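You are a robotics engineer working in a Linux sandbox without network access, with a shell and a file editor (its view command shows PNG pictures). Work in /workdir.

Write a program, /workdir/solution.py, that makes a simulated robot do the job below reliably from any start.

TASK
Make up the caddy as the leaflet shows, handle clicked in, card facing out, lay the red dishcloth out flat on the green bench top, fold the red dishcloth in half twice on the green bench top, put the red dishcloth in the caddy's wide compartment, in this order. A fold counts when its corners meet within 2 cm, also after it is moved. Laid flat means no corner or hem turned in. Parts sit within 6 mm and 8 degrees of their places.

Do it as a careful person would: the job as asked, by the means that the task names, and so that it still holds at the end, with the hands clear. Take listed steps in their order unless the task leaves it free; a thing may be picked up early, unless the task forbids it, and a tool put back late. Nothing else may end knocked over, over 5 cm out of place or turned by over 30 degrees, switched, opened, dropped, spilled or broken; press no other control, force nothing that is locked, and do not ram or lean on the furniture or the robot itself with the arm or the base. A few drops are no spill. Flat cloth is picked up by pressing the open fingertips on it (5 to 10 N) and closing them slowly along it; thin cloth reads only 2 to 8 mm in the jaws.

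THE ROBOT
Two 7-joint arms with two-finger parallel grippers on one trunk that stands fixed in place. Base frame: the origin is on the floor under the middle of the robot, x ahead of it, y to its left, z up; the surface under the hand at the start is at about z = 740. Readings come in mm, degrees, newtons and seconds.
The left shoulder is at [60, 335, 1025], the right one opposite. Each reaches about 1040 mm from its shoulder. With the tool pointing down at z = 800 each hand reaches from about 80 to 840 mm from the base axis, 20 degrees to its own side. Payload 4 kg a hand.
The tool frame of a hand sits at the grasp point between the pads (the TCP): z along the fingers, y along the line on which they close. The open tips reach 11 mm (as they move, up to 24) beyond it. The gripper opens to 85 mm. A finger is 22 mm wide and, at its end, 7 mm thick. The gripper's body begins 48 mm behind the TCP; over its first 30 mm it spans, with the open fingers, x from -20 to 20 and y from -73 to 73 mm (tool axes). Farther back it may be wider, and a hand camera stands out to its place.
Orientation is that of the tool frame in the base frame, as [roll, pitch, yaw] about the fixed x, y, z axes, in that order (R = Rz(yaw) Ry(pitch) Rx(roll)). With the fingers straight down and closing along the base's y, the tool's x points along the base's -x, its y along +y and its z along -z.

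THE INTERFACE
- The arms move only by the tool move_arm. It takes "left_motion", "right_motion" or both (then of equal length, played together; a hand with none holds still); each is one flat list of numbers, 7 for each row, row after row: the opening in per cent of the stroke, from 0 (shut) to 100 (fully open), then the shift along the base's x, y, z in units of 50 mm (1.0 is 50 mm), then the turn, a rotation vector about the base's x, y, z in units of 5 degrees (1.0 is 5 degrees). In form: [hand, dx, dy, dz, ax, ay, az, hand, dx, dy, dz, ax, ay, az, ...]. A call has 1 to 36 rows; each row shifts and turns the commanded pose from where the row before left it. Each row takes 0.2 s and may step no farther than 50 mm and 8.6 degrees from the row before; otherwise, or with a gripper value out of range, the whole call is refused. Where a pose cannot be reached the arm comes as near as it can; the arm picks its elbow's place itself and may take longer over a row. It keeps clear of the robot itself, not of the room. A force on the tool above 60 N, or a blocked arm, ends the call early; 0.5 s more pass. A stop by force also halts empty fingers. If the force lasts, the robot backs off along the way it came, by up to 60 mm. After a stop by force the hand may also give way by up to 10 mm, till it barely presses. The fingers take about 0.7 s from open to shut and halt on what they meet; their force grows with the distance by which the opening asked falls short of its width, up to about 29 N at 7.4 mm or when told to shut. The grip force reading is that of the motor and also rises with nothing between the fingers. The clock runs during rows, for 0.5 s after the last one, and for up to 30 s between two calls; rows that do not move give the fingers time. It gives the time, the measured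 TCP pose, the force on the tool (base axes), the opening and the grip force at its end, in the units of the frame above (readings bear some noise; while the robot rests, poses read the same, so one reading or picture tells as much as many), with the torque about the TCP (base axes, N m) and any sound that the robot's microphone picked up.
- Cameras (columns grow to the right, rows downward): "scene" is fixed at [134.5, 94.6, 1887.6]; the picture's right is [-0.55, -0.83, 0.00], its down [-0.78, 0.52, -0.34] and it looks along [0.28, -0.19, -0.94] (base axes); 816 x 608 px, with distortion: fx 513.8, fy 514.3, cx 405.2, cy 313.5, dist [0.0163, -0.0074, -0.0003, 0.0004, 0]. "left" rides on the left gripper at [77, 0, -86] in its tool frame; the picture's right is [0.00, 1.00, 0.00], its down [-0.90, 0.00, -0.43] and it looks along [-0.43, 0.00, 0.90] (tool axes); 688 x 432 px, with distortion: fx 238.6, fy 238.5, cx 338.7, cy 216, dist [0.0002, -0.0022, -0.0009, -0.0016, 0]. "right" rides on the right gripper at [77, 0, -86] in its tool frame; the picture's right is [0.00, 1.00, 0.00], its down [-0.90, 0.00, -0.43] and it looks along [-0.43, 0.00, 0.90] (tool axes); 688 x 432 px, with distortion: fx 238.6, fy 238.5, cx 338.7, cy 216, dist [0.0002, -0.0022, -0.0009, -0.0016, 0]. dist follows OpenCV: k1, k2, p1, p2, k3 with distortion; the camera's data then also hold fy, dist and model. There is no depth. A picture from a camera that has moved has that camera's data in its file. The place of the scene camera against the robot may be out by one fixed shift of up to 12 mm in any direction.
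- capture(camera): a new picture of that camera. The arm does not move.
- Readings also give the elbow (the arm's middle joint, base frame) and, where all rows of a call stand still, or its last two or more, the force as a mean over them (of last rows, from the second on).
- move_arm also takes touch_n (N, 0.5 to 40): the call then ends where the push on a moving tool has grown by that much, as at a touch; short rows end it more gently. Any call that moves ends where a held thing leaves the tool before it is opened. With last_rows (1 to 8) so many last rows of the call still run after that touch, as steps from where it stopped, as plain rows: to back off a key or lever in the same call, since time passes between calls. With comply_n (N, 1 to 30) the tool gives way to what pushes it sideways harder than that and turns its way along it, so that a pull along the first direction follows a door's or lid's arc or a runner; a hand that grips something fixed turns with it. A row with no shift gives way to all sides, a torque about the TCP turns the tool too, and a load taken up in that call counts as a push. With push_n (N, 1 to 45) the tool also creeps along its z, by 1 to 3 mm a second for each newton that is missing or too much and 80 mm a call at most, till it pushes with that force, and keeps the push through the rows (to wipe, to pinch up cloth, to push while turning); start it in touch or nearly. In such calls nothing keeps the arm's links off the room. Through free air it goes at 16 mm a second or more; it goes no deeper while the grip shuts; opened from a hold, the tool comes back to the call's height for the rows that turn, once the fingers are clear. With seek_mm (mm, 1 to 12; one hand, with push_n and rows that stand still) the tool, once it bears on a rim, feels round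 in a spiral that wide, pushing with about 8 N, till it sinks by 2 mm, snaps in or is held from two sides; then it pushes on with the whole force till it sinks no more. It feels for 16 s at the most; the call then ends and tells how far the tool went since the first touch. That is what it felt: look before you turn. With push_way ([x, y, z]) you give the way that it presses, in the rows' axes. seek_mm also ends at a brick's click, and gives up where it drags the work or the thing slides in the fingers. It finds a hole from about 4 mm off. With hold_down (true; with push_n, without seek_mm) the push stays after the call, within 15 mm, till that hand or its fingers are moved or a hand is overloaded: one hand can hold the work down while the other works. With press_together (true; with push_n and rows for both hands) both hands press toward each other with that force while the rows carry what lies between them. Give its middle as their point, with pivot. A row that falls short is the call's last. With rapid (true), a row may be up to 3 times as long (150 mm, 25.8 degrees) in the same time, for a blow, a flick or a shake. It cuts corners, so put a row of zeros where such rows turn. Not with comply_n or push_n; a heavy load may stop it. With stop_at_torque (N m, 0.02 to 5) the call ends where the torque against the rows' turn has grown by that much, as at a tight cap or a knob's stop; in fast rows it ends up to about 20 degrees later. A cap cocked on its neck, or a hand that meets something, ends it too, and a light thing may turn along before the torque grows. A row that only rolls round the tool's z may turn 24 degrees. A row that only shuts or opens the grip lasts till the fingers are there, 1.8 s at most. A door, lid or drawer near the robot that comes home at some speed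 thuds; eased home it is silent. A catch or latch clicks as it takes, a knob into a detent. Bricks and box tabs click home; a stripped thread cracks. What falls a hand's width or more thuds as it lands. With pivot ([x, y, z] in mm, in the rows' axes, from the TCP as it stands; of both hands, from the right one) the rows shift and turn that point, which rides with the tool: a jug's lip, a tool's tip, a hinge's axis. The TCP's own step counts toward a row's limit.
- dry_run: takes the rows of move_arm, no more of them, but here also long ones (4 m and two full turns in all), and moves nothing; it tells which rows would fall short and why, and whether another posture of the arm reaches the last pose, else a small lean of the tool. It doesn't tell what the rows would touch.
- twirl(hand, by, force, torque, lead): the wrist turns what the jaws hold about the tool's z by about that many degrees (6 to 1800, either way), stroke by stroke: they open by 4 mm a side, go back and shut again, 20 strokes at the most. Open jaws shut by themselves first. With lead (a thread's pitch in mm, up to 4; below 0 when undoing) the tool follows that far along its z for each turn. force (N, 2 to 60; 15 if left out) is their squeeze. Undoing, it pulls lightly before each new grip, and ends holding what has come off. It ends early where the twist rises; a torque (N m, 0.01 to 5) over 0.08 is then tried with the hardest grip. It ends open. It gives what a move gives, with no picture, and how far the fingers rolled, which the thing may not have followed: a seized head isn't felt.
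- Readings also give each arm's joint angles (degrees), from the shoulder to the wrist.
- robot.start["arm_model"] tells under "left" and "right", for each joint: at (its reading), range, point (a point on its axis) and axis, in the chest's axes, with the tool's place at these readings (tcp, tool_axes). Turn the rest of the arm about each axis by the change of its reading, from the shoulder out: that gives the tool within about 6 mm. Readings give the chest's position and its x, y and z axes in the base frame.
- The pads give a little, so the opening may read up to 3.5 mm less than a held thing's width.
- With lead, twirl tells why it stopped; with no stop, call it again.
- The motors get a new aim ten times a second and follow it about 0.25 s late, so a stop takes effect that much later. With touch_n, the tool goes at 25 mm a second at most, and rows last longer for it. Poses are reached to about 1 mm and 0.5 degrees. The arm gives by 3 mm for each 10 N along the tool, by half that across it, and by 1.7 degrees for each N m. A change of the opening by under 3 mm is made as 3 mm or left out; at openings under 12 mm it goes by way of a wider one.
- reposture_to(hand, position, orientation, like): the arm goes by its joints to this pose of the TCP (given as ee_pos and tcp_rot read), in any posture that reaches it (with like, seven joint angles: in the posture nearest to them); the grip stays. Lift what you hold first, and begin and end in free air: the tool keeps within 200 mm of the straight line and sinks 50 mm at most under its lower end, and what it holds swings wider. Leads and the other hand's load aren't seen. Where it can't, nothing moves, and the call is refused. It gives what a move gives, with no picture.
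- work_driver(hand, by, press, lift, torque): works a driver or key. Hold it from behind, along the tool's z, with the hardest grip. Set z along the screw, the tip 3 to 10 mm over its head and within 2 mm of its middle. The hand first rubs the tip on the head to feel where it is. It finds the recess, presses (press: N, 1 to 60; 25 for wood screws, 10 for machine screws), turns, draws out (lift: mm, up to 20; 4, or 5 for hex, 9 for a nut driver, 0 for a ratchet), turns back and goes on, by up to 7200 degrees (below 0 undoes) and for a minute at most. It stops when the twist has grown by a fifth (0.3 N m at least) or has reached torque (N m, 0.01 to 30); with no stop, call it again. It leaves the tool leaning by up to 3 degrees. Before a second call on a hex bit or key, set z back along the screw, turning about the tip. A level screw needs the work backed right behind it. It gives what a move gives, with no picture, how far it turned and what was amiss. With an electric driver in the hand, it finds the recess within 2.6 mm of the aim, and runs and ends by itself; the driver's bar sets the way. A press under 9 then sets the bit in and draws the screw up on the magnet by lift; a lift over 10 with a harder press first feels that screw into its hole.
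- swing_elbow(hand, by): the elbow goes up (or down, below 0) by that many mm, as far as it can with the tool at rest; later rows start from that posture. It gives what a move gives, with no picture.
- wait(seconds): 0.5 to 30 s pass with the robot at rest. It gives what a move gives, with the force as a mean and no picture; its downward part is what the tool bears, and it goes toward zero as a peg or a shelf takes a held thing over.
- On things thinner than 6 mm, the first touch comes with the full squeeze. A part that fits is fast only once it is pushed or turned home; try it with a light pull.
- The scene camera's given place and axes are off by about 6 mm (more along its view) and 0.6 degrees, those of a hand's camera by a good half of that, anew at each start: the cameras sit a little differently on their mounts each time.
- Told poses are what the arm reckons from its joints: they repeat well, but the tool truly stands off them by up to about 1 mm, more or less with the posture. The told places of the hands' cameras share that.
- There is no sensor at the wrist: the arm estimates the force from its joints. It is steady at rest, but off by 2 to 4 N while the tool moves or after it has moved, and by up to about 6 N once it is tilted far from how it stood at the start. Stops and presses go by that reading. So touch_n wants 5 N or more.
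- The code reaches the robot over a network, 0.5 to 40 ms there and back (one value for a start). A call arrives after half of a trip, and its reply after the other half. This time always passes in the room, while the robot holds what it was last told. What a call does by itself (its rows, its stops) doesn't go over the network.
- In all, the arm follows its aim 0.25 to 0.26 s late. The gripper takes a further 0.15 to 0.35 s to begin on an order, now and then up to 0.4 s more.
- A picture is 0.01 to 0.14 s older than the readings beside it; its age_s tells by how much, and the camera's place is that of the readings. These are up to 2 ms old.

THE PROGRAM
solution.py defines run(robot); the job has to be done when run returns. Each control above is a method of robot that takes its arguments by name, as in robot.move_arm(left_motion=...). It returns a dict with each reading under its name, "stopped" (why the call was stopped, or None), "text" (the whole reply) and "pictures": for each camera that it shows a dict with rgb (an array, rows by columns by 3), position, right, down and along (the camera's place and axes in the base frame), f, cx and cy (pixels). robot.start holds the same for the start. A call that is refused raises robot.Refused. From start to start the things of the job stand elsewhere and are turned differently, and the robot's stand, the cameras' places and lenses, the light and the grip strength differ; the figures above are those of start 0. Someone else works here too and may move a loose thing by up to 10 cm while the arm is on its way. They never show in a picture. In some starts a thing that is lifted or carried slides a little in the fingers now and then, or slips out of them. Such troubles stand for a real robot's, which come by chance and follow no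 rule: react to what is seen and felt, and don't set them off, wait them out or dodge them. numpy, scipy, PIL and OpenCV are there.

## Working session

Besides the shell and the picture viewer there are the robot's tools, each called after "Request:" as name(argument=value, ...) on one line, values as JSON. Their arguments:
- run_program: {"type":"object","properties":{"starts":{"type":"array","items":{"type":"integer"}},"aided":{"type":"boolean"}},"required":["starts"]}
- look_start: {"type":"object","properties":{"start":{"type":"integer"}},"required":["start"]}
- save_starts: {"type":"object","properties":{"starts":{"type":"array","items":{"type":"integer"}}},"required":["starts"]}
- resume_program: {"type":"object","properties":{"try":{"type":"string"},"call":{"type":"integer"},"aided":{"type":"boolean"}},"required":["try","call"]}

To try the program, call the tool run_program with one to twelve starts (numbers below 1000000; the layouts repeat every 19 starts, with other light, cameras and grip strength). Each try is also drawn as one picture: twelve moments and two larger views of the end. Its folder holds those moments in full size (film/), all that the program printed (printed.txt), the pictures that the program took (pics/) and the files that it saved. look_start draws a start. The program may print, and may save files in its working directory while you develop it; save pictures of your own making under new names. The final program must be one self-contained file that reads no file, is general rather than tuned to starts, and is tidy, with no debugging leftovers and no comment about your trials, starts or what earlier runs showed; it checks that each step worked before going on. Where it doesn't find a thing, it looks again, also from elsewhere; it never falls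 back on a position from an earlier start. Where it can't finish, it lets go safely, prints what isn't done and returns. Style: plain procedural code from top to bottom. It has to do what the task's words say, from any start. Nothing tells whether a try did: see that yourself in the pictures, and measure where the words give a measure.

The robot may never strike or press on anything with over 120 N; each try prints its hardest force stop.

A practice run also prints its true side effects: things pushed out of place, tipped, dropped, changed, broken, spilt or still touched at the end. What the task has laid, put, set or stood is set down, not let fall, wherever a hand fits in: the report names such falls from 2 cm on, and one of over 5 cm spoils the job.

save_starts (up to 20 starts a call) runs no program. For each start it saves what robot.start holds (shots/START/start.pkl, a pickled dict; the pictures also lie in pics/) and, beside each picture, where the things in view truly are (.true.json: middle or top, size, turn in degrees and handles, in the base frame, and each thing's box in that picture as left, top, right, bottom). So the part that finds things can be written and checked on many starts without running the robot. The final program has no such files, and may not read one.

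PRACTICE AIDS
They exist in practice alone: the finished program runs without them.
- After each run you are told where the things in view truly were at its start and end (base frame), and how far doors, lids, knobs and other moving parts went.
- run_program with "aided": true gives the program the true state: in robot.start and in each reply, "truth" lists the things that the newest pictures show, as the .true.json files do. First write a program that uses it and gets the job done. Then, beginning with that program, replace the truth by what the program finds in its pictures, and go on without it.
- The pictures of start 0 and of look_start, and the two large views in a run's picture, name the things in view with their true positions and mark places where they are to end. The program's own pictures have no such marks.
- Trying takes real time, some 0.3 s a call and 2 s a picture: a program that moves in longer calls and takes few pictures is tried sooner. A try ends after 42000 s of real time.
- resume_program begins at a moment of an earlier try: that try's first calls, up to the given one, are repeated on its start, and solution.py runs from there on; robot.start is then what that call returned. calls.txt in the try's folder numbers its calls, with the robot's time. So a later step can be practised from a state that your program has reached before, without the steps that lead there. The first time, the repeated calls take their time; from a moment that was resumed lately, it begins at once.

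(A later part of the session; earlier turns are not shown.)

```bash
cd /workdir; wc -l src/*; cat src/a_head.py; cat src/g_cloth.py
```

```text
   65 src/a_head.py
  257 src/b_motion.py
   54 src/c_camera.py
  226 src/d_see_parts.py
  292 src/e_assembly.py
  301 src/f_see_cloth.py
  539 src/g_cloth.py
 1734 total
from contextlib import suppress

import cv2
import numpy as np
from scipy.ndimage import gaussian_filter
from scipy.optimize import least_squares
from scipy.spatial.transform import Rotation

HANDS = ("left", "right")
SHOULDER = {"left": np.array([60.0, 335.0, 1025.0]), "right": np.array([60.0, -335.0, 1025.0])}
SIDE_OF = {"left": 1, "right": -1}
EASY_JOINTS = [0, 22, 0, 86, 0, 72, 0]
CAMERA_IN_TOOL = np.array([77.0, 0.0, -86.0])
SIGHT_IN_TOOL = np.array([-0.15, 0.0, 1.0])
FINGER_ROW = 245
BENCH_Z = 740.0
TRAY_Z = 746.0
CADDY_Z = 744.0
CLEAR_Z = 885.0
AHEAD, LEFTWARD = np.eye(2)
TIP = 24.0
SHUT = -85.0
SIDE = 290.0
STRIPE = 11.0
CHECK = SIDE / 6 - STRIPE
ROUNDS = 20
ATTEMPTS = 5
STEPS = ("making up the caddy", "laying the dishcloth out flat", "folding it twice", "putting it in the caddy")

COLOURS = {"teal": (-1.15, 0.5, 0.5), "white": (0, 0, 1), "pale": (-0.6, 0, 1.3), "wood": (1, 0, -1.5), "green": (-0.8, 1, -0.2)}
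HOLE_X = -6.3
HOLES = {"brush": (64, 23.2), "tub": (0, 25.4), "bottle": (-64, 22.4)}

# The parts in the leaflet's order: place on the tray (from the insert), place in the caddy (foot above its floor),
# fingertips on the part, turn and lean of the tool against the part, width in the jaws, depth of the seat.
PARTS = {
    "insert": dict(tray=(0, 0, 0), home=(-109, 0, 0), tips=(29, 0, 33), turn=180, lean=15, width=50, depth=36),
    "handle": dict(tray=(65, 0, 0), home=(-58.4, 0, 0), tips=(0, 0, 104), turn=270, lean=0, width=6, depth=36),
    "brush": dict(tray=(-100, -72, -90), home=(HOLE_X, 64, 0), tips=(0, 0, 60), turn=180, lean=0, width=31, depth=30),
    "tub": dict(tray=(-100, 0, -90), home=(HOLE_X, 0, 0), tips=(0, 0, 72), turn=180, lean=0, width=47, depth=30),
    "bottle": dict(tray=(-100, 72, -90), home=(HOLE_X, -64, 0), tips=(0, 0, 109), turn=180, lean=0, width=24, depth=30),
    "card": dict(tray=(-168, 50, -90), home=(50, -108.3, 8), tips=(0, 0, 40), turn=180, lean=0, width=1, depth=28),
    "pad": dict(tray=(-168, -62, -90), home=(50, 120, 8), tips=(0, 0, 36), turn=270, lean=0, width=62, depth=24),
}
# How each thing is looked at: the point aimed at, the tool's turn against the thing, and the tool's height.
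VIEWS = {"caddy": ((0, 15), 270, 995), "insert": ((-60, 0), 180, 960), "handle": ((55, 0), 180, 960),
         "brush": ((-40, 0), 180, 930), "tub": ((-35, 0), 180, 930), "bottle": ((-30, 0), 180, 940),
         "card": ((0, 70), 180, 930), "pad": ((0, 0), 270, 900), "fallen pad": ((0, 0), 270, 900)}
# Where the caddy is held to slide it, empty and made up: the point, the tool's height, the width in the jaws.
BY_CHANNEL = ((-58.4, 0), 780, 15)
BY_POCKET = ((50, 121), 768, 72)

state = {}


class Trouble(Exception):
    """A step that cannot be completed."""


class Setback(Trouble):
    """A step that went wrong and may be begun anew."""


class Slipped(Setback):
    """A held thing has left the fingers."""


# ---------------------------------------------------------------- handling the cloth

def view_cloth(hand="left", z=1045.0):
    """The cloth as a hand sees it from above; looks again where it is not wholly in the picture."""
    set_opening(hand, 85)
    rest(other(hand))
    for rise in (0, 20, 70, 70):
        cloth = see_cloth(look(hand, [*state["cloth"], BENCH_Z], z + rise, 180), state["cloth"])
        SHOW(cloth)  #D
        state["cloth"] = state["middle"] if cloth is None else (cloth["outline"].min(0) + cloth["outline"].max(0)) / 2
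        if cloth is not None and (cloth["whole"] or rise == 70):
            return cloth
    raise Trouble("the dishcloth is not to be seen")


def slide_fingers(hands, by, drift=None, **options):
    """Opens or shuts the fingers slowly by so much; the hands drift by a level step or sway in their places."""
    count = max(1, int(min(abs(np.clip(by, -state["opening"][hand], 85)) for hand in hands) / 4))
    plan = {}
    for hand in hands:
        opening = max(0, state["opening"][hand] + by)
        sway = 0.75 * tool_axes(here(hand))[:2, 1]
        steps = [sway * (-1) ** i * (1 + (i > 0)) if drift is None else np.asarray(drift) / count for i in range(count)]
        plan[hand] = [row(hand, here(hand), shifted(here(hand), step), w)
                      for step, w in zip(steps, np.linspace(state["opening"][hand], opening, count + 1)[1:])]
        plan[hand] += [row(hand, here(hand), here(hand), opening)] * 2
        set_opening(hand, opening)
        state["holds"].pop(hand, None)
    while plan[hands[0]]:
        stopped = play(plan, **options)["stopped"] or ""
        done = int(stopped.split()[3]) if stopped.startswith("stopped in row") and "left the tool" in stopped else count + 2
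        plan = {hand: rows[done:] for hand, rows in plan.items()}


def touch_pose(hand, place, yaw, lean=(0.0, 0.0)):
    """The pose that sets both fingertips on a place; far off or close by, the tool leans across its closing line."""
    p = pose(place, BENCH_Z + TIP, yaw, lean)
    way = heading(yaw) * np.sign(heading(yaw) @ (p[:2] - SHOULDER[hand][:2]))
    for _ in range(22):
        p[4:] += way * (1 if stretch_of(hand, p) > 705 else -1 if cramped(hand, p) else 0)
    return shifted(p, -18 * tool_axes(p)[:2, 2])


def is_clear(place, along):
    """Whether open fingers that close along a way at a place stand clear of the caddy and the tray."""
    reach = 14 + 30 * abs(along[1])
    return state["caddy"][1] + 135 + reach < place[1] < state["tray edge"] - reach


def approach(spots):
    """Paths that bring hands to just over their poses, from their own sides, and an idle hand out of the way."""
    paths = {}
    for hand in HANDS:
        up = within_reach(hand, at_height(here(hand), max(here(hand)[2], 930)))
        if hand in spots:
            p = spots[hand]
            aside = shifted(at_height(p, 950), 110 * SIDE_OF[hand] * LEFTWARD)
            paths[hand] = [up, within_reach(hand, aside), within_reach(hand, at_height(p, 870)), shifted(p, dz=24)]
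        elif hand not in state["holds"]:
            paths[hand] = [up] + [rest_pose(hand)] * 3
    return paths


def press_on(spots, press):
    """Sets the open fingertips down on the cloth and presses; fingers that splay under that are set down anew."""
    for less in (0, 1, 2):
        move_both({h: [shifted(p, dz=4 - (state["opening"][h] - 42) / 4)] for h, p in spots.items()}, speed=25, touch_n=10)
        play({h: [row(h, here(h), here(h))] * 3 for h in spots}, push_n=press - less)
        if less == 2 or all(width(h) < state["opening"][h] + 3 for h in spots):
            return
        print("splayed", [width(h) for h in spots])  #D
        move_both({h: [shifted(p, dz=6)] for h, p in spots.items()}, speed=50)


def come_over(spots, opening):
    state["opening"].update(dict.fromkeys(spots, opening))
    if any(cramped(h, p) for h, p in spots.items()) or not can_follow(approach(spots)):
        raise Setback("the arms do not reach that part of the dishcloth")
    move_both(approach(spots))


def lift_pinched(hands):
    """Lifts the shut fingers a little; gives those hands that hold the cloth."""
    print("pinch", [(h, here(h), width(h)) for h in hands]); TC()  #D
    move_both({h: [shifted(here(h), dz=22)] for h in hands}, speed=60)
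    print("   lifted", [width(h) for h in hands])  #D
    holding = [hand for hand in hands if width(hand) > 1.6]
    state["holds"].update(dict.fromkeys(holding, 0.5))
    return holding


def pinch(spots, opening=42.0, press=7.0, drift=None):
    """Pinches the cloth up from the bench; a hand that misses tries again, wider and harder."""
    come_over(spots, opening)
    for extra in (0, 1, 2):
        if extra:
            grip(list(spots), opening + 6 * extra)
        press_on(spots, press + extra)
        slide_fingers(list(spots), SHUT, drift, push_n=press + extra)
        holding = lift_pinched(list(spots))
        spots = {hand: p for hand, p in spots.items() if hand not in holding}
        if not spots:
            return
    raise Slipped("the fingers get no hold of the dishcloth")


def centre_over(spots, way, guesses, aim=0.0):
    """Shifts open hands along a way until the guessed stripes lie evenly between the fingers; gives the poses and the stripes."""
    for _ in range(2):
        move_both({hand: [shifted(p, dz=12)] for hand, p in spots.items()}, speed=50)
        seen = {hand: stripes_between(take(hand), here(hand), width(hand), way, guesses) for hand in spots}
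        print("centre", [(here(h), width(h), seen[h]) for h in spots])  #D
        spots = {hand: shifted(p, way * (seen[hand].mean() + aim + (here(hand) - p)[:2] @ way)) for hand, p in spots.items()}
    move_both({hand: [shifted(p, dz=12)] for hand, p in spots.items()}, speed=50)
    return spots, seen


def raise_ridge(spots, way, offset):
    """Pushes both layers of doubled cloth up into a ridge through two spots; there the lower one lies offset along a way."""
    middle = np.mean([p[:2] + 18 * tool_axes(p)[:2, 2] for p in spots.values()], 0)
    spot = {"left": touch_pose("left", middle, spots["left"][3])}
    come_over(spot, 66)
    press_on(centre_over(spot, way, [0], offset / 4)[0], 5)
    slide_fingers(["left"], -44, push_n=6)
    move("left", shifted(here("left"), dz=60), speed=100)
    print("ridge", offset); TC()  #D


def pinch_ridge(spots, way):
    """Takes a ridge at two spots: the fingertips draw its two feet together alike, rise off the flat cloth and clamp."""
    come_over(spots, 85)
    spots, stripes = centre_over(spots, way, [-29, 29])
    state["opening"].update({hand: np.clip(np.ptp(stripes[hand]) - 25, 30, 48) for hand in HANDS})
    play({hand: [row(hand, here(hand), here(hand))] for hand in HANDS})
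    press_on(spots, 4)
    print("pressed", [(here(h), width(h)) for h in HANDS]); take("right"); TC()  #D
    slide_fingers(HANDS, -16, push_n=6)
    print("drawn", [(here(h), width(h)) for h in HANDS]); take("right"); TC()  #D
    for _ in range(2):
        move_both({hand: [at_height(here(hand), p[2] + 8)] for hand, p in spots.items()}, speed=30)
    slide_fingers(HANDS, SHUT)
    if len(lift_pinched(HANDS)) < 2:
        raise Slipped("the fingers get no hold of the doubled dishcloth")


def release(hands, opening=32.0):
    """Opens the fingers just over the bench so that the pinched lip falls forward, and draws them out from under it."""
    opening_paths, leaving_paths = {}, {}
    for hand in hands:
        set_opening(hand, opening)
        state["holds"].pop(hand, None)
        slope = max(0, -tool_axes(here(hand))[0, 2])
        opening_paths[hand] = [shifted(here(hand), d * AHEAD, d - 2 + 2 * d * slope) for d in (2, 4, 6)]
        clear = shifted(opening_paths[hand][-1], (5 + 45 * slope) * AHEAD, 50 * (1 - slope))
        leaving_paths[hand] = [within_reach(hand, clear), within_reach(hand, pose(clear, 930, clear[3], clear[4:] * [0, 1]))]
    move_both(opening_paths, speed=18)
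    move_both(leaving_paths, speed=150)


def spread(way):
    """Undoes both pinches on the bench: the rear fingers hold the cloth while the front ones draw the ridge flat."""
    play({h: [row(h, here(h), here(h))] * 7 for h in HANDS}, push_n=8)
    slide_fingers(HANDS, 50, 25 * way, push_n=9)
    move_both({h: [shifted(here(h), 18 * way)] for h in HANDS}, speed=30, push_n=6)
    move_both({h: [shifted(here(h), dz=100)] for h in HANDS}, speed=150)


def put_cloth_down():
    """Lowers whatever the hands still hold of the cloth onto the free part of the bench, and lets go."""
    holding = [hand for hand in HANDS if hand in state["holds"]]
    state["holds"].clear()
    for hand in HANDS:
        if hand not in holding:
            set_opening(hand, 60)
            withdraw(hand)
    if holding:
        middle = np.mean([here(hand)[:2] for hand in holding], 0)
        shift = state["middle"] + [50, 0] - middle
        over = {h: at_height(shifted(here(h), shift), max(here(h)[2], 900)) for h in holding}
        with suppress(Setback):
            move_both({h: [within_reach(h, p), within_reach(h, at_height(p, 790))] for h, p in over.items()})
            release(holding, 50)
        state["cloth"] = state["middle"]
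    for hand in holding:
        set_opening(hand, 60)
        withdraw(hand)


# ---------------------------------------------------------------- carrying the cloth in both hands

def toe_in(span, yaws):
    """How far the fingers of two hands lean together when close; most where a camera lies between them."""
    return 0 if span >= 180 else 5 if span >= 150 or yaws["left"] - yaws["right"] > 90 else max(11, (148 - span) / 3.5)


def abreast(middle, span, z, yaws, lean=0.0, line=LEFTWARD):
    """Poses of both hands a span apart along a line, with their fingers leaning ahead."""
    return {hand: within_reach(hand, pose(middle + side * span / 2 * line, z, yaws[hand],
                                          lean * AHEAD - side * toe_in(span, yaws) * line))
            for hand, side in SIDE_OF.items()}


def as_paths(stations):
    return {hand: [station[hand] for station in stations] for hand in HANDS}


def hand_span():
    return np.linalg.norm((here("left") - here("right"))[:2])


def lane():
    """How far to the left the cloth is laid down."""
    return np.clip(0, state["middle"][1] - 70, state["middle"][1] + 70)


def lifting(holds, yaws, top):
    """The stations on which two hands lift the cloth and turn to stand abreast over the middle of the lane."""
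    middle, line = (holds["left"] + holds["right"])[:2] / 2, (holds["left"] - holds["right"])[:2]
    return [abreast(middle + share * ([state["middle"][0], lane()] - middle), np.linalg.norm(line), 860 + share * (top - 860),
                    {hand: holds[hand][3] + share * (yaws[hand] - holds[hand][3]) for hand in HANDS},
                    line=heading(angle_of(line) + share * wrap(90 - angle_of(line))))
            for share in np.linspace(0, 1, 4)]


def laying(path, span, yaws):
    """The stations along a path, each of whose points is a way behind the front edge, y, a height and a lean."""
    return [abreast(np.array([state["front"] + x, y]), span, z, yaws, lean) for x, y, z, lean in path]


def drawing_in(length, y, end, lean=-45.0):
    """The path on which doubled cloth is drawn in over the bench's front edge, so that no hem lands on its tip.

    The fingers point back along the cloth, since a bend at their tips shifts the layers against each other.
    """
    low = BENCH_Z + 15 + TIP * heading(lean)[0]
    return [(-32, y, 795 + length, 0), (-30, y, 722 + length, -8), (32, y, 688 + length, 0.8 * lean),
            (145, y, low + 7, lean), (end, y, low, lean)]


def spreading_out(way, top, end=272):
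    """The path on which cloth is laid down by its hem; going ahead, it is drawn in over the bench's front edge."""
    if way[0] > 0:
        path = (-32, top, 0), (-32, 955, 0), (70, 872, 5), (200, 810, 15), (end - 10, 803, 20), (end, 790, 20), (end, 767, 0)
    else:
        path = (355, 1008, 0), (295, 975, 0), (98, 805, -20), (88, 790, -20), (88, 767, 0)
    return [(x, lane(), z, lean) for x, z, lean in path]


def plan_carry(places, turns, path, lean=0.0):
    """The poses at which to pinch two places and the yaws at which to lay them down along a path, if the arms can."""
    line = places["left"] - places["right"]
    span = np.linalg.norm(line)
    for left_yaw, right_yaw in ((270, 90), (270, 270), (90, 90), (90, 270))[:3 + (span > 225)]:
        yaws, spots = {"left": left_yaw, "right": right_yaw}, {}
        for hand, side in SIDE_OF.items():
            wanted, easy = yaws[hand] + turns[hand], easy_yaw(hand, places[hand])
            yaw = np.clip(wanted, easy - 158, easy + 158)
            toe = side * toe_in(span, yaws) * unit(line)
            p = touch_pose(hand, places[hand], yaw, lean * left_of(-unit(line)) - toe)
            if abs(yaw - wanted) < 15 and not cramped(hand, p):
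                spots[hand] = p
        if len(spots) == 2:
            coming, going = approach(spots), as_paths(lifting(spots, yaws, path[0][2]) + laying(path, span, yaws))
            if can_follow({hand: coming[hand] + going[hand] for hand in HANDS}):
                return spots, yaws
    return None


def plan_across(right, left, insets, path, lean=0.0):
    """The plan for carrying the cloth by a line across it, pinched so far in from the line's ends."""
    along = unit(left - right)
    places = {"right": right + insets[0] * along, "left": left - insets[1] * along}
    return plan_carry(places, dict.fromkeys(HANDS, wrap(angle_of(along) - 90)), path, lean)


def carry(yaws, path, longest=0.0):
    """Lets the cloth hang from both hands, draws it taut up to a longest span, and lays it down along a path."""
    top = path[0][2]
    move_both(as_paths(lifting({hand: here(hand) for hand in HANDS}, yaws, top)), speed=180)
    span = longest or hand_span() - 2
    if longest > hand_span() + 12:
        taut = abreast(np.array([state["middle"][0], lane()]), longest, top, yaws)
        if move_both(as_paths([taut]), speed=25, touch_n=7)["stopped"]:
            span = hand_span() - 8
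        print("stretch", longest, hand_span(), force("left"), force("right"))  #D
    stations = laying(path, span, yaws)
    move_both(as_paths(stations[:1]), speed=180)
    print("hangs", [(here(h), width(h)) for h in HANDS]); TC()  #D
    move_both(as_paths(stations[1:]), speed=140)
    print("laid", [(here(h), width(h)) for h in HANDS]); TC()  #D


# ---------------------------------------------------------------- laying the cloth out

def lay_by_hem(cloth, last_way):
    """Takes the best hem, other than the one held last, near both its ends and lays the cloth out; gives the way."""
    choices = [(hem["worth"] + 25 * way[0] - 10 * (hem["into"] @ way) + 60 * min(0, hem["into"] @ last_way), hem, way)
               for hem in hems_of(cloth) for way in (AHEAD, -AHEAD)
               if hem["into"] @ way < 0.45 and all(is_clear(p["place"], p["into"]) for p in hem["pinches"])]
    for worth, hem, way in sorted(choices, key=lambda choice: -choice[0]):
        print("hem", [(p["place"], p["corner"]) for p in hem["pinches"]], "len %d worth %d" % (hem["length"], worth), way)  #D
        pinches = dict(zip(HANDS, hem["pinches"][::-int(way[0])]))
        path = spreading_out(way, 1020 if hem["length"] > SIDE - 45 else 1080)
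        plan = plan_carry({hand: pinches[hand]["place"] for hand in HANDS},
                          {hand: wrap(angle_of(pinches[hand]["into"]) - angle_of(-way)) for hand in HANDS}, path)
        if plan:
            pinch(plan[0])
            carry(plan[1], path, hem["length"] + 2)
            spread(way)
            return way
    return None


def trail(cloth, place, along, opening):
    """Lets the cloth hang by a place and draws it to one side, so that its lowest corner trails; gives the hand."""
    hand = "left" if place[1] > 0 else "right"
    way = SIDE_OF[hand] * LEFTWARD
    turn = angle_of(-way) - angle_of(tip_of(cloth, place - cloth["middle"])["inward"])
    start, end = state["middle"] - 160 * way, state["middle"] + 215 * way
    yaw, last = min(((y, y + turn + k) for y in angle_of(along) + 90 + np.arange(-540, 541, 180) for k in (-360, 0, 360)),
                    key=lambda yaws: abs(yaws[1] - yaws[0]) + abs(yaws[1] - 180 - 90 * SIDE_OF[hand]) / 2 + 100 * sum(
                        twist_of(hand, pose(xy, 0, y)) for xy, y in ((place, yaws[0]), (start, yaws[1]), (end, yaws[1]))))
    print("trail", hand, place, yaw, last)  #D
    pinch({hand: touch_pose(hand, place, yaw)}, opening)
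    travel(hand, shifted(here(hand), dz=200), pose(start, 1165, last))
    TC()  #D
    travel(hand, pose(state["middle"] + 80 * way, 960, last), pose(end, 860, last), speed=180)
    return hand


def open_out(cloth, place, along, opening=42.0):
    """Trails the cloth from one hand, takes it near its tail with the other, and lays it down stretched between them.

    Where the tail is too short for that, the cloth is left lying with its tail drawn out.
    """
    hand = trail(cloth, place, along, opening)
    free, way = other(hand), SIDE_OF[hand] * LEFTWARD
    set_opening(free, 85)
    tail = state["middle"] - 60 * way
    cloth = see_cloth(look(free, [*tail, BENCH_Z], 970, 180), tail)
    SHOW(cloth)  #D
    if cloth is None:
        raise Slipped("the dishcloth is not where it was drawn to")
    held = here(hand)[:3] + TIP * tool_axes(here(hand))[:, 2]
    beside = [c for c in cloth["corners"] if 235 < np.linalg.norm(held - [*c["tip"], BENCH_Z]) < SIDE and free_hem(cloth, c)[0] > 60]
    if beside:
        place, along = place_by_corner(cloth, beside[0])
    else:
        place, along = place_by_tail(cloth, tip_of(cloth, -way)["tip"])
    if np.linalg.norm(place - held[:2]) < 170 or not is_clear(place, along):
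        print("no trail")  #D
        travel(hand, at_height(shifted(here(hand), -20 * way), 790))
        return release([hand], 50)
    print("second", len(beside), place, along, np.linalg.norm(held - [*place, BENCH_Z]))  #D
    pinch({free: touch_pose(free, place, nearest_yaw(free, place, angle_of(along) + 90, near=180 + 90 * SIDE_OF[free]))})
    turn = wrap(90 - angle_of(here("left") - here("right")))
    yaws = {h: np.clip(here(h)[3] + turn, 180 - 55 * side - 150, 180 - 55 * side + 150) for h, side in SIDE_OF.items()}
    carry(yaws, spreading_out(AHEAD, 1100, 295), min(np.linalg.norm(held - [*place, BENCH_Z]) + 10, 320))
    release(HANDS, 50)


def turn_over(cloth):
    """Lays the cloth on its other face, with a deep flap on top that falls open when it is next lifted."""
    middle, way, size = rectangle_of(cloth, AHEAD)
    line = middle - (size[0] / 2 - 95) * way
    ticks = section(cloth, line, left_of(way))[0]
    path = drawing_in(170, lane(), 260)
    plan = plan_across(line + ticks[0] * left_of(way), line + ticks[-1] * left_of(way), (16, 16), path)
    if plan:
        print("turn over")  #D
        pinch(plan[0])
        carry(plan[1], path)
        release(HANDS)


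def clear_places(cloth):
    """The places by the cloth's corners that a hand is free to pinch, or else one on the side towards the free bench."""
    places = [place_by_corner(cloth, corner) for corner in cloth["corners"] + [tip_of(cloth)]]
    return [p for p in places if is_clear(*p)] or [place_by_corner(cloth, tip_of(cloth, state["middle"] - cloth["middle"]))]


def lay_out_flat():
    """Works on the cloth until it is seen to lie flat; gives that view. A narrow pinch takes one layer of several."""
    way, best, stale = np.zeros(2), 0.0, 0
    for _ in range(ROUNDS):
        cloth = view_cloth()
        if lies_flat(cloth):
            return cloth
        share = cloth["area"] / SIDE ** 2
        best, stale = (share, 0) if share > best + 0.03 else (best, stale + 1)
        try:
            if is_pack(cloth) and stale % 3 < 2 and is_clear(*place_on_top(cloth)):
                print("unfold")  #D
                way = AHEAD
                open_out(cloth, *place_on_top(cloth), opening=34)
            elif stale > 2 and share > 0.85:
                way, best = AHEAD, 0.0
                turn_over(cloth)
            else:
                way = None if stale > 2 else lay_by_hem(cloth, way)
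                if way is None:
                    way, best = AHEAD, 0.0 if stale > 2 else best
                    places = clear_places(cloth)
                    open_out(cloth, *places[stale % len(places)])
            state["cloth"] = np.array([state["middle"][0] + 10, lane()])
        except Setback as setback:
            print("SETBACK", setback)  #D
            way = np.zeros(2)
            put_cloth_down()
    raise Trouble("the dishcloth does not come to lie flat")


# ---------------------------------------------------------------- folding and stowing

def check_folded(cloth, breadth, leeway):
    """Makes sure that the cloth is a rectangle of half its length and this breadth, with no layer jutting out."""
    size = rectangle_of(cloth, AHEAD)[2]
    print("FOLDED", size, "%.2f" % (cloth["area"] / (SIDE / 2 * breadth)), "jut %.1f" % jut_of(cloth)); TC()  #D
    if max(jut_of(cloth), size[0] - SIDE / 2 - 3, size[1] - breadth - 7) > leeway or cloth["area"] < 0.43 * SIDE * breadth:
        raise Setback("the dishcloth's corners do not meet")
    return cloth


def plan_fold(line, insets, path):
    plan = plan_across(*line, insets, path)
    if not plan:
        raise Setback("the arms do not reach the dishcloth's middle line")
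    return plan


def fold(yaws, path):
    """Lays cloth that is held by its middle line down in half, with the fold ahead; gives the view of it."""
    carry(yaws, path)
    release(HANDS)
    state["cloth"] = np.array([state["front"] + path[-1][0] - 60, path[-1][1]])
    return view_cloth(z=1000)


def fold_first(cloth):
    path = drawing_in(117, lane(), max(195, 480 - state["front"]))
    spots, yaws = plan_fold(fold_line(cloth, AHEAD), (16, 16), path)
    pinch(spots)
    return check_folded(fold(yaws, path), SIDE, 18)


def fold_second(cloth, leeway):
    line, path = fold_line(cloth, -LEFTWARD), drawing_in(105, 40, max(180, 440 - state["front"]), -32)
    spots, yaws = plan_fold(line, (27, 14), path)
    way, offset = layer_offset(cloth, *line)
    raise_ridge(spots, way, offset)
    pinch_ridge(spots, way)
    return check_folded(fold(yaws, path), SIDE / 2, leeway)


def stow(cloth):
    """Draws the caddy up to the folded cloth, takes the cloth by its fold and draws it in over the caddy's rim.

    The near fingers stay on the flat of the cloth while the far ones push all its layers up against them.
    """
    rest("left")
    bring_caddy(np.array([state["front"] + 165, cloth["outline"][:, 1].min() - 200, -180]), BY_POCKET, state["caddy"][:2])
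    cloth = check_folded(view_cloth(z=1000), SIDE / 2, 22)
    middle, way, _ = rectangle_of(cloth, AHEAD)
    lip = middle + (section(cloth, middle, way)[0][-1] - 20) * way
    ticks = section(cloth, lip - 20 * way, left_of(way))[0]
    x, y = on(state["caddy"], (155, 0)) - [state["front"], 0]
    path = [(x - 35, lane(), 925, 0), (x - 35, y, 925, 0), (x - 35, y, 868, 0), (x + 15, y, 832, 0), (x + 65, y, 787, 0), (x + 132, y, 778, 0)]
    plan = plan_across(lip + ticks[0] * left_of(way), lip + ticks[-1] * left_of(way), (20, 20), path, -5)
    if not plan:
        raise Setback("the arms do not reach the dishcloth's fold")
    pinch(plan[0], opening=72, press=6, drift=-35 * way)
    carry(plan[1], path)
    release(HANDS)
    state["cloth"] = on(state["caddy"], (60, 0))
    cloth = check_folded(view_cloth("right", 980), SIDE / 2, 18)
    if np.abs(cloth["outline"] - on(state["caddy"], (50, 0))).max() > 112:
        raise Setback("the dishcloth does not lie within the wide compartment")


def clear_caddy():
    """Takes the cloth out of the caddy, if it lies there, and stands the caddy aside."""
    cloth = view_cloth("right")
    middle = on(state["caddy"], (60, 0))
    places = np.argwhere(cv2.erode(cloth["mask"], disc(25)))[:, ::-1] + cloth["origin"]
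    distances = np.linalg.norm(places - middle, axis=1)
    if np.any(distances < 55):
        pinch({"right": shifted(touch_pose("right", places[distances.argmin()], 180), dz=10)}, 36)
        travel("right", at_height(here("right"), 1170))
        put_cloth_down()
    park_caddy()


def fold_and_stow_cloth():
    """Lays the cloth out, folds it twice and stows it; where a step goes wrong, begins anew with laying it out."""
    stowing = False
    for attempt in range(ATTEMPTS):
        try:
            if stowing:
                clear_caddy()
            stowing = False
            state["step"] = 1
            cloth = lay_out_flat()
            print("FLAT"); TC()  #D
            state["step"] = 2
            cloth = fold_second(fold_first(cloth), 15 + attempt)
            state["step"], stowing = 3, True
            return stow(cloth)
        except Setback as setback:
            print("SETBACK", setback)  #D
            put_cloth_down()
    raise Trouble("the dishcloth does not stay folded")


# ---------------------------------------------------------------- the job

def let_go_safely():
    """Sets down whatever is held and takes the hands clear, as far as the arms allow."""
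    try:
        if state["step"] == 0 and "left" in state["holds"]:
            set_back(*state["taken"])
        put_cloth_down()
    except (Trouble, state["robot"].Refused):
        grip(HANDS, 85)


def run(robot):
    state.clear()
    state.update(robot=robot, step=0, holds={}, mount={hand: np.zeros(6) for hand in HANDS},
                 opening={hand: 85.0 for hand in HANDS})
    note(robot.start)
    try:
        make_up_caddy()
        fold_and_stow_cloth()
        print("Done: the caddy is made up and the folded dishcloth lies in its wide compartment.")
    except (Trouble, robot.Refused) as trouble:
        let_go_safely()
        print(f"Stopped, as {trouble}. Not done: {'; '.join(STEPS[state['step']:])}.")
```

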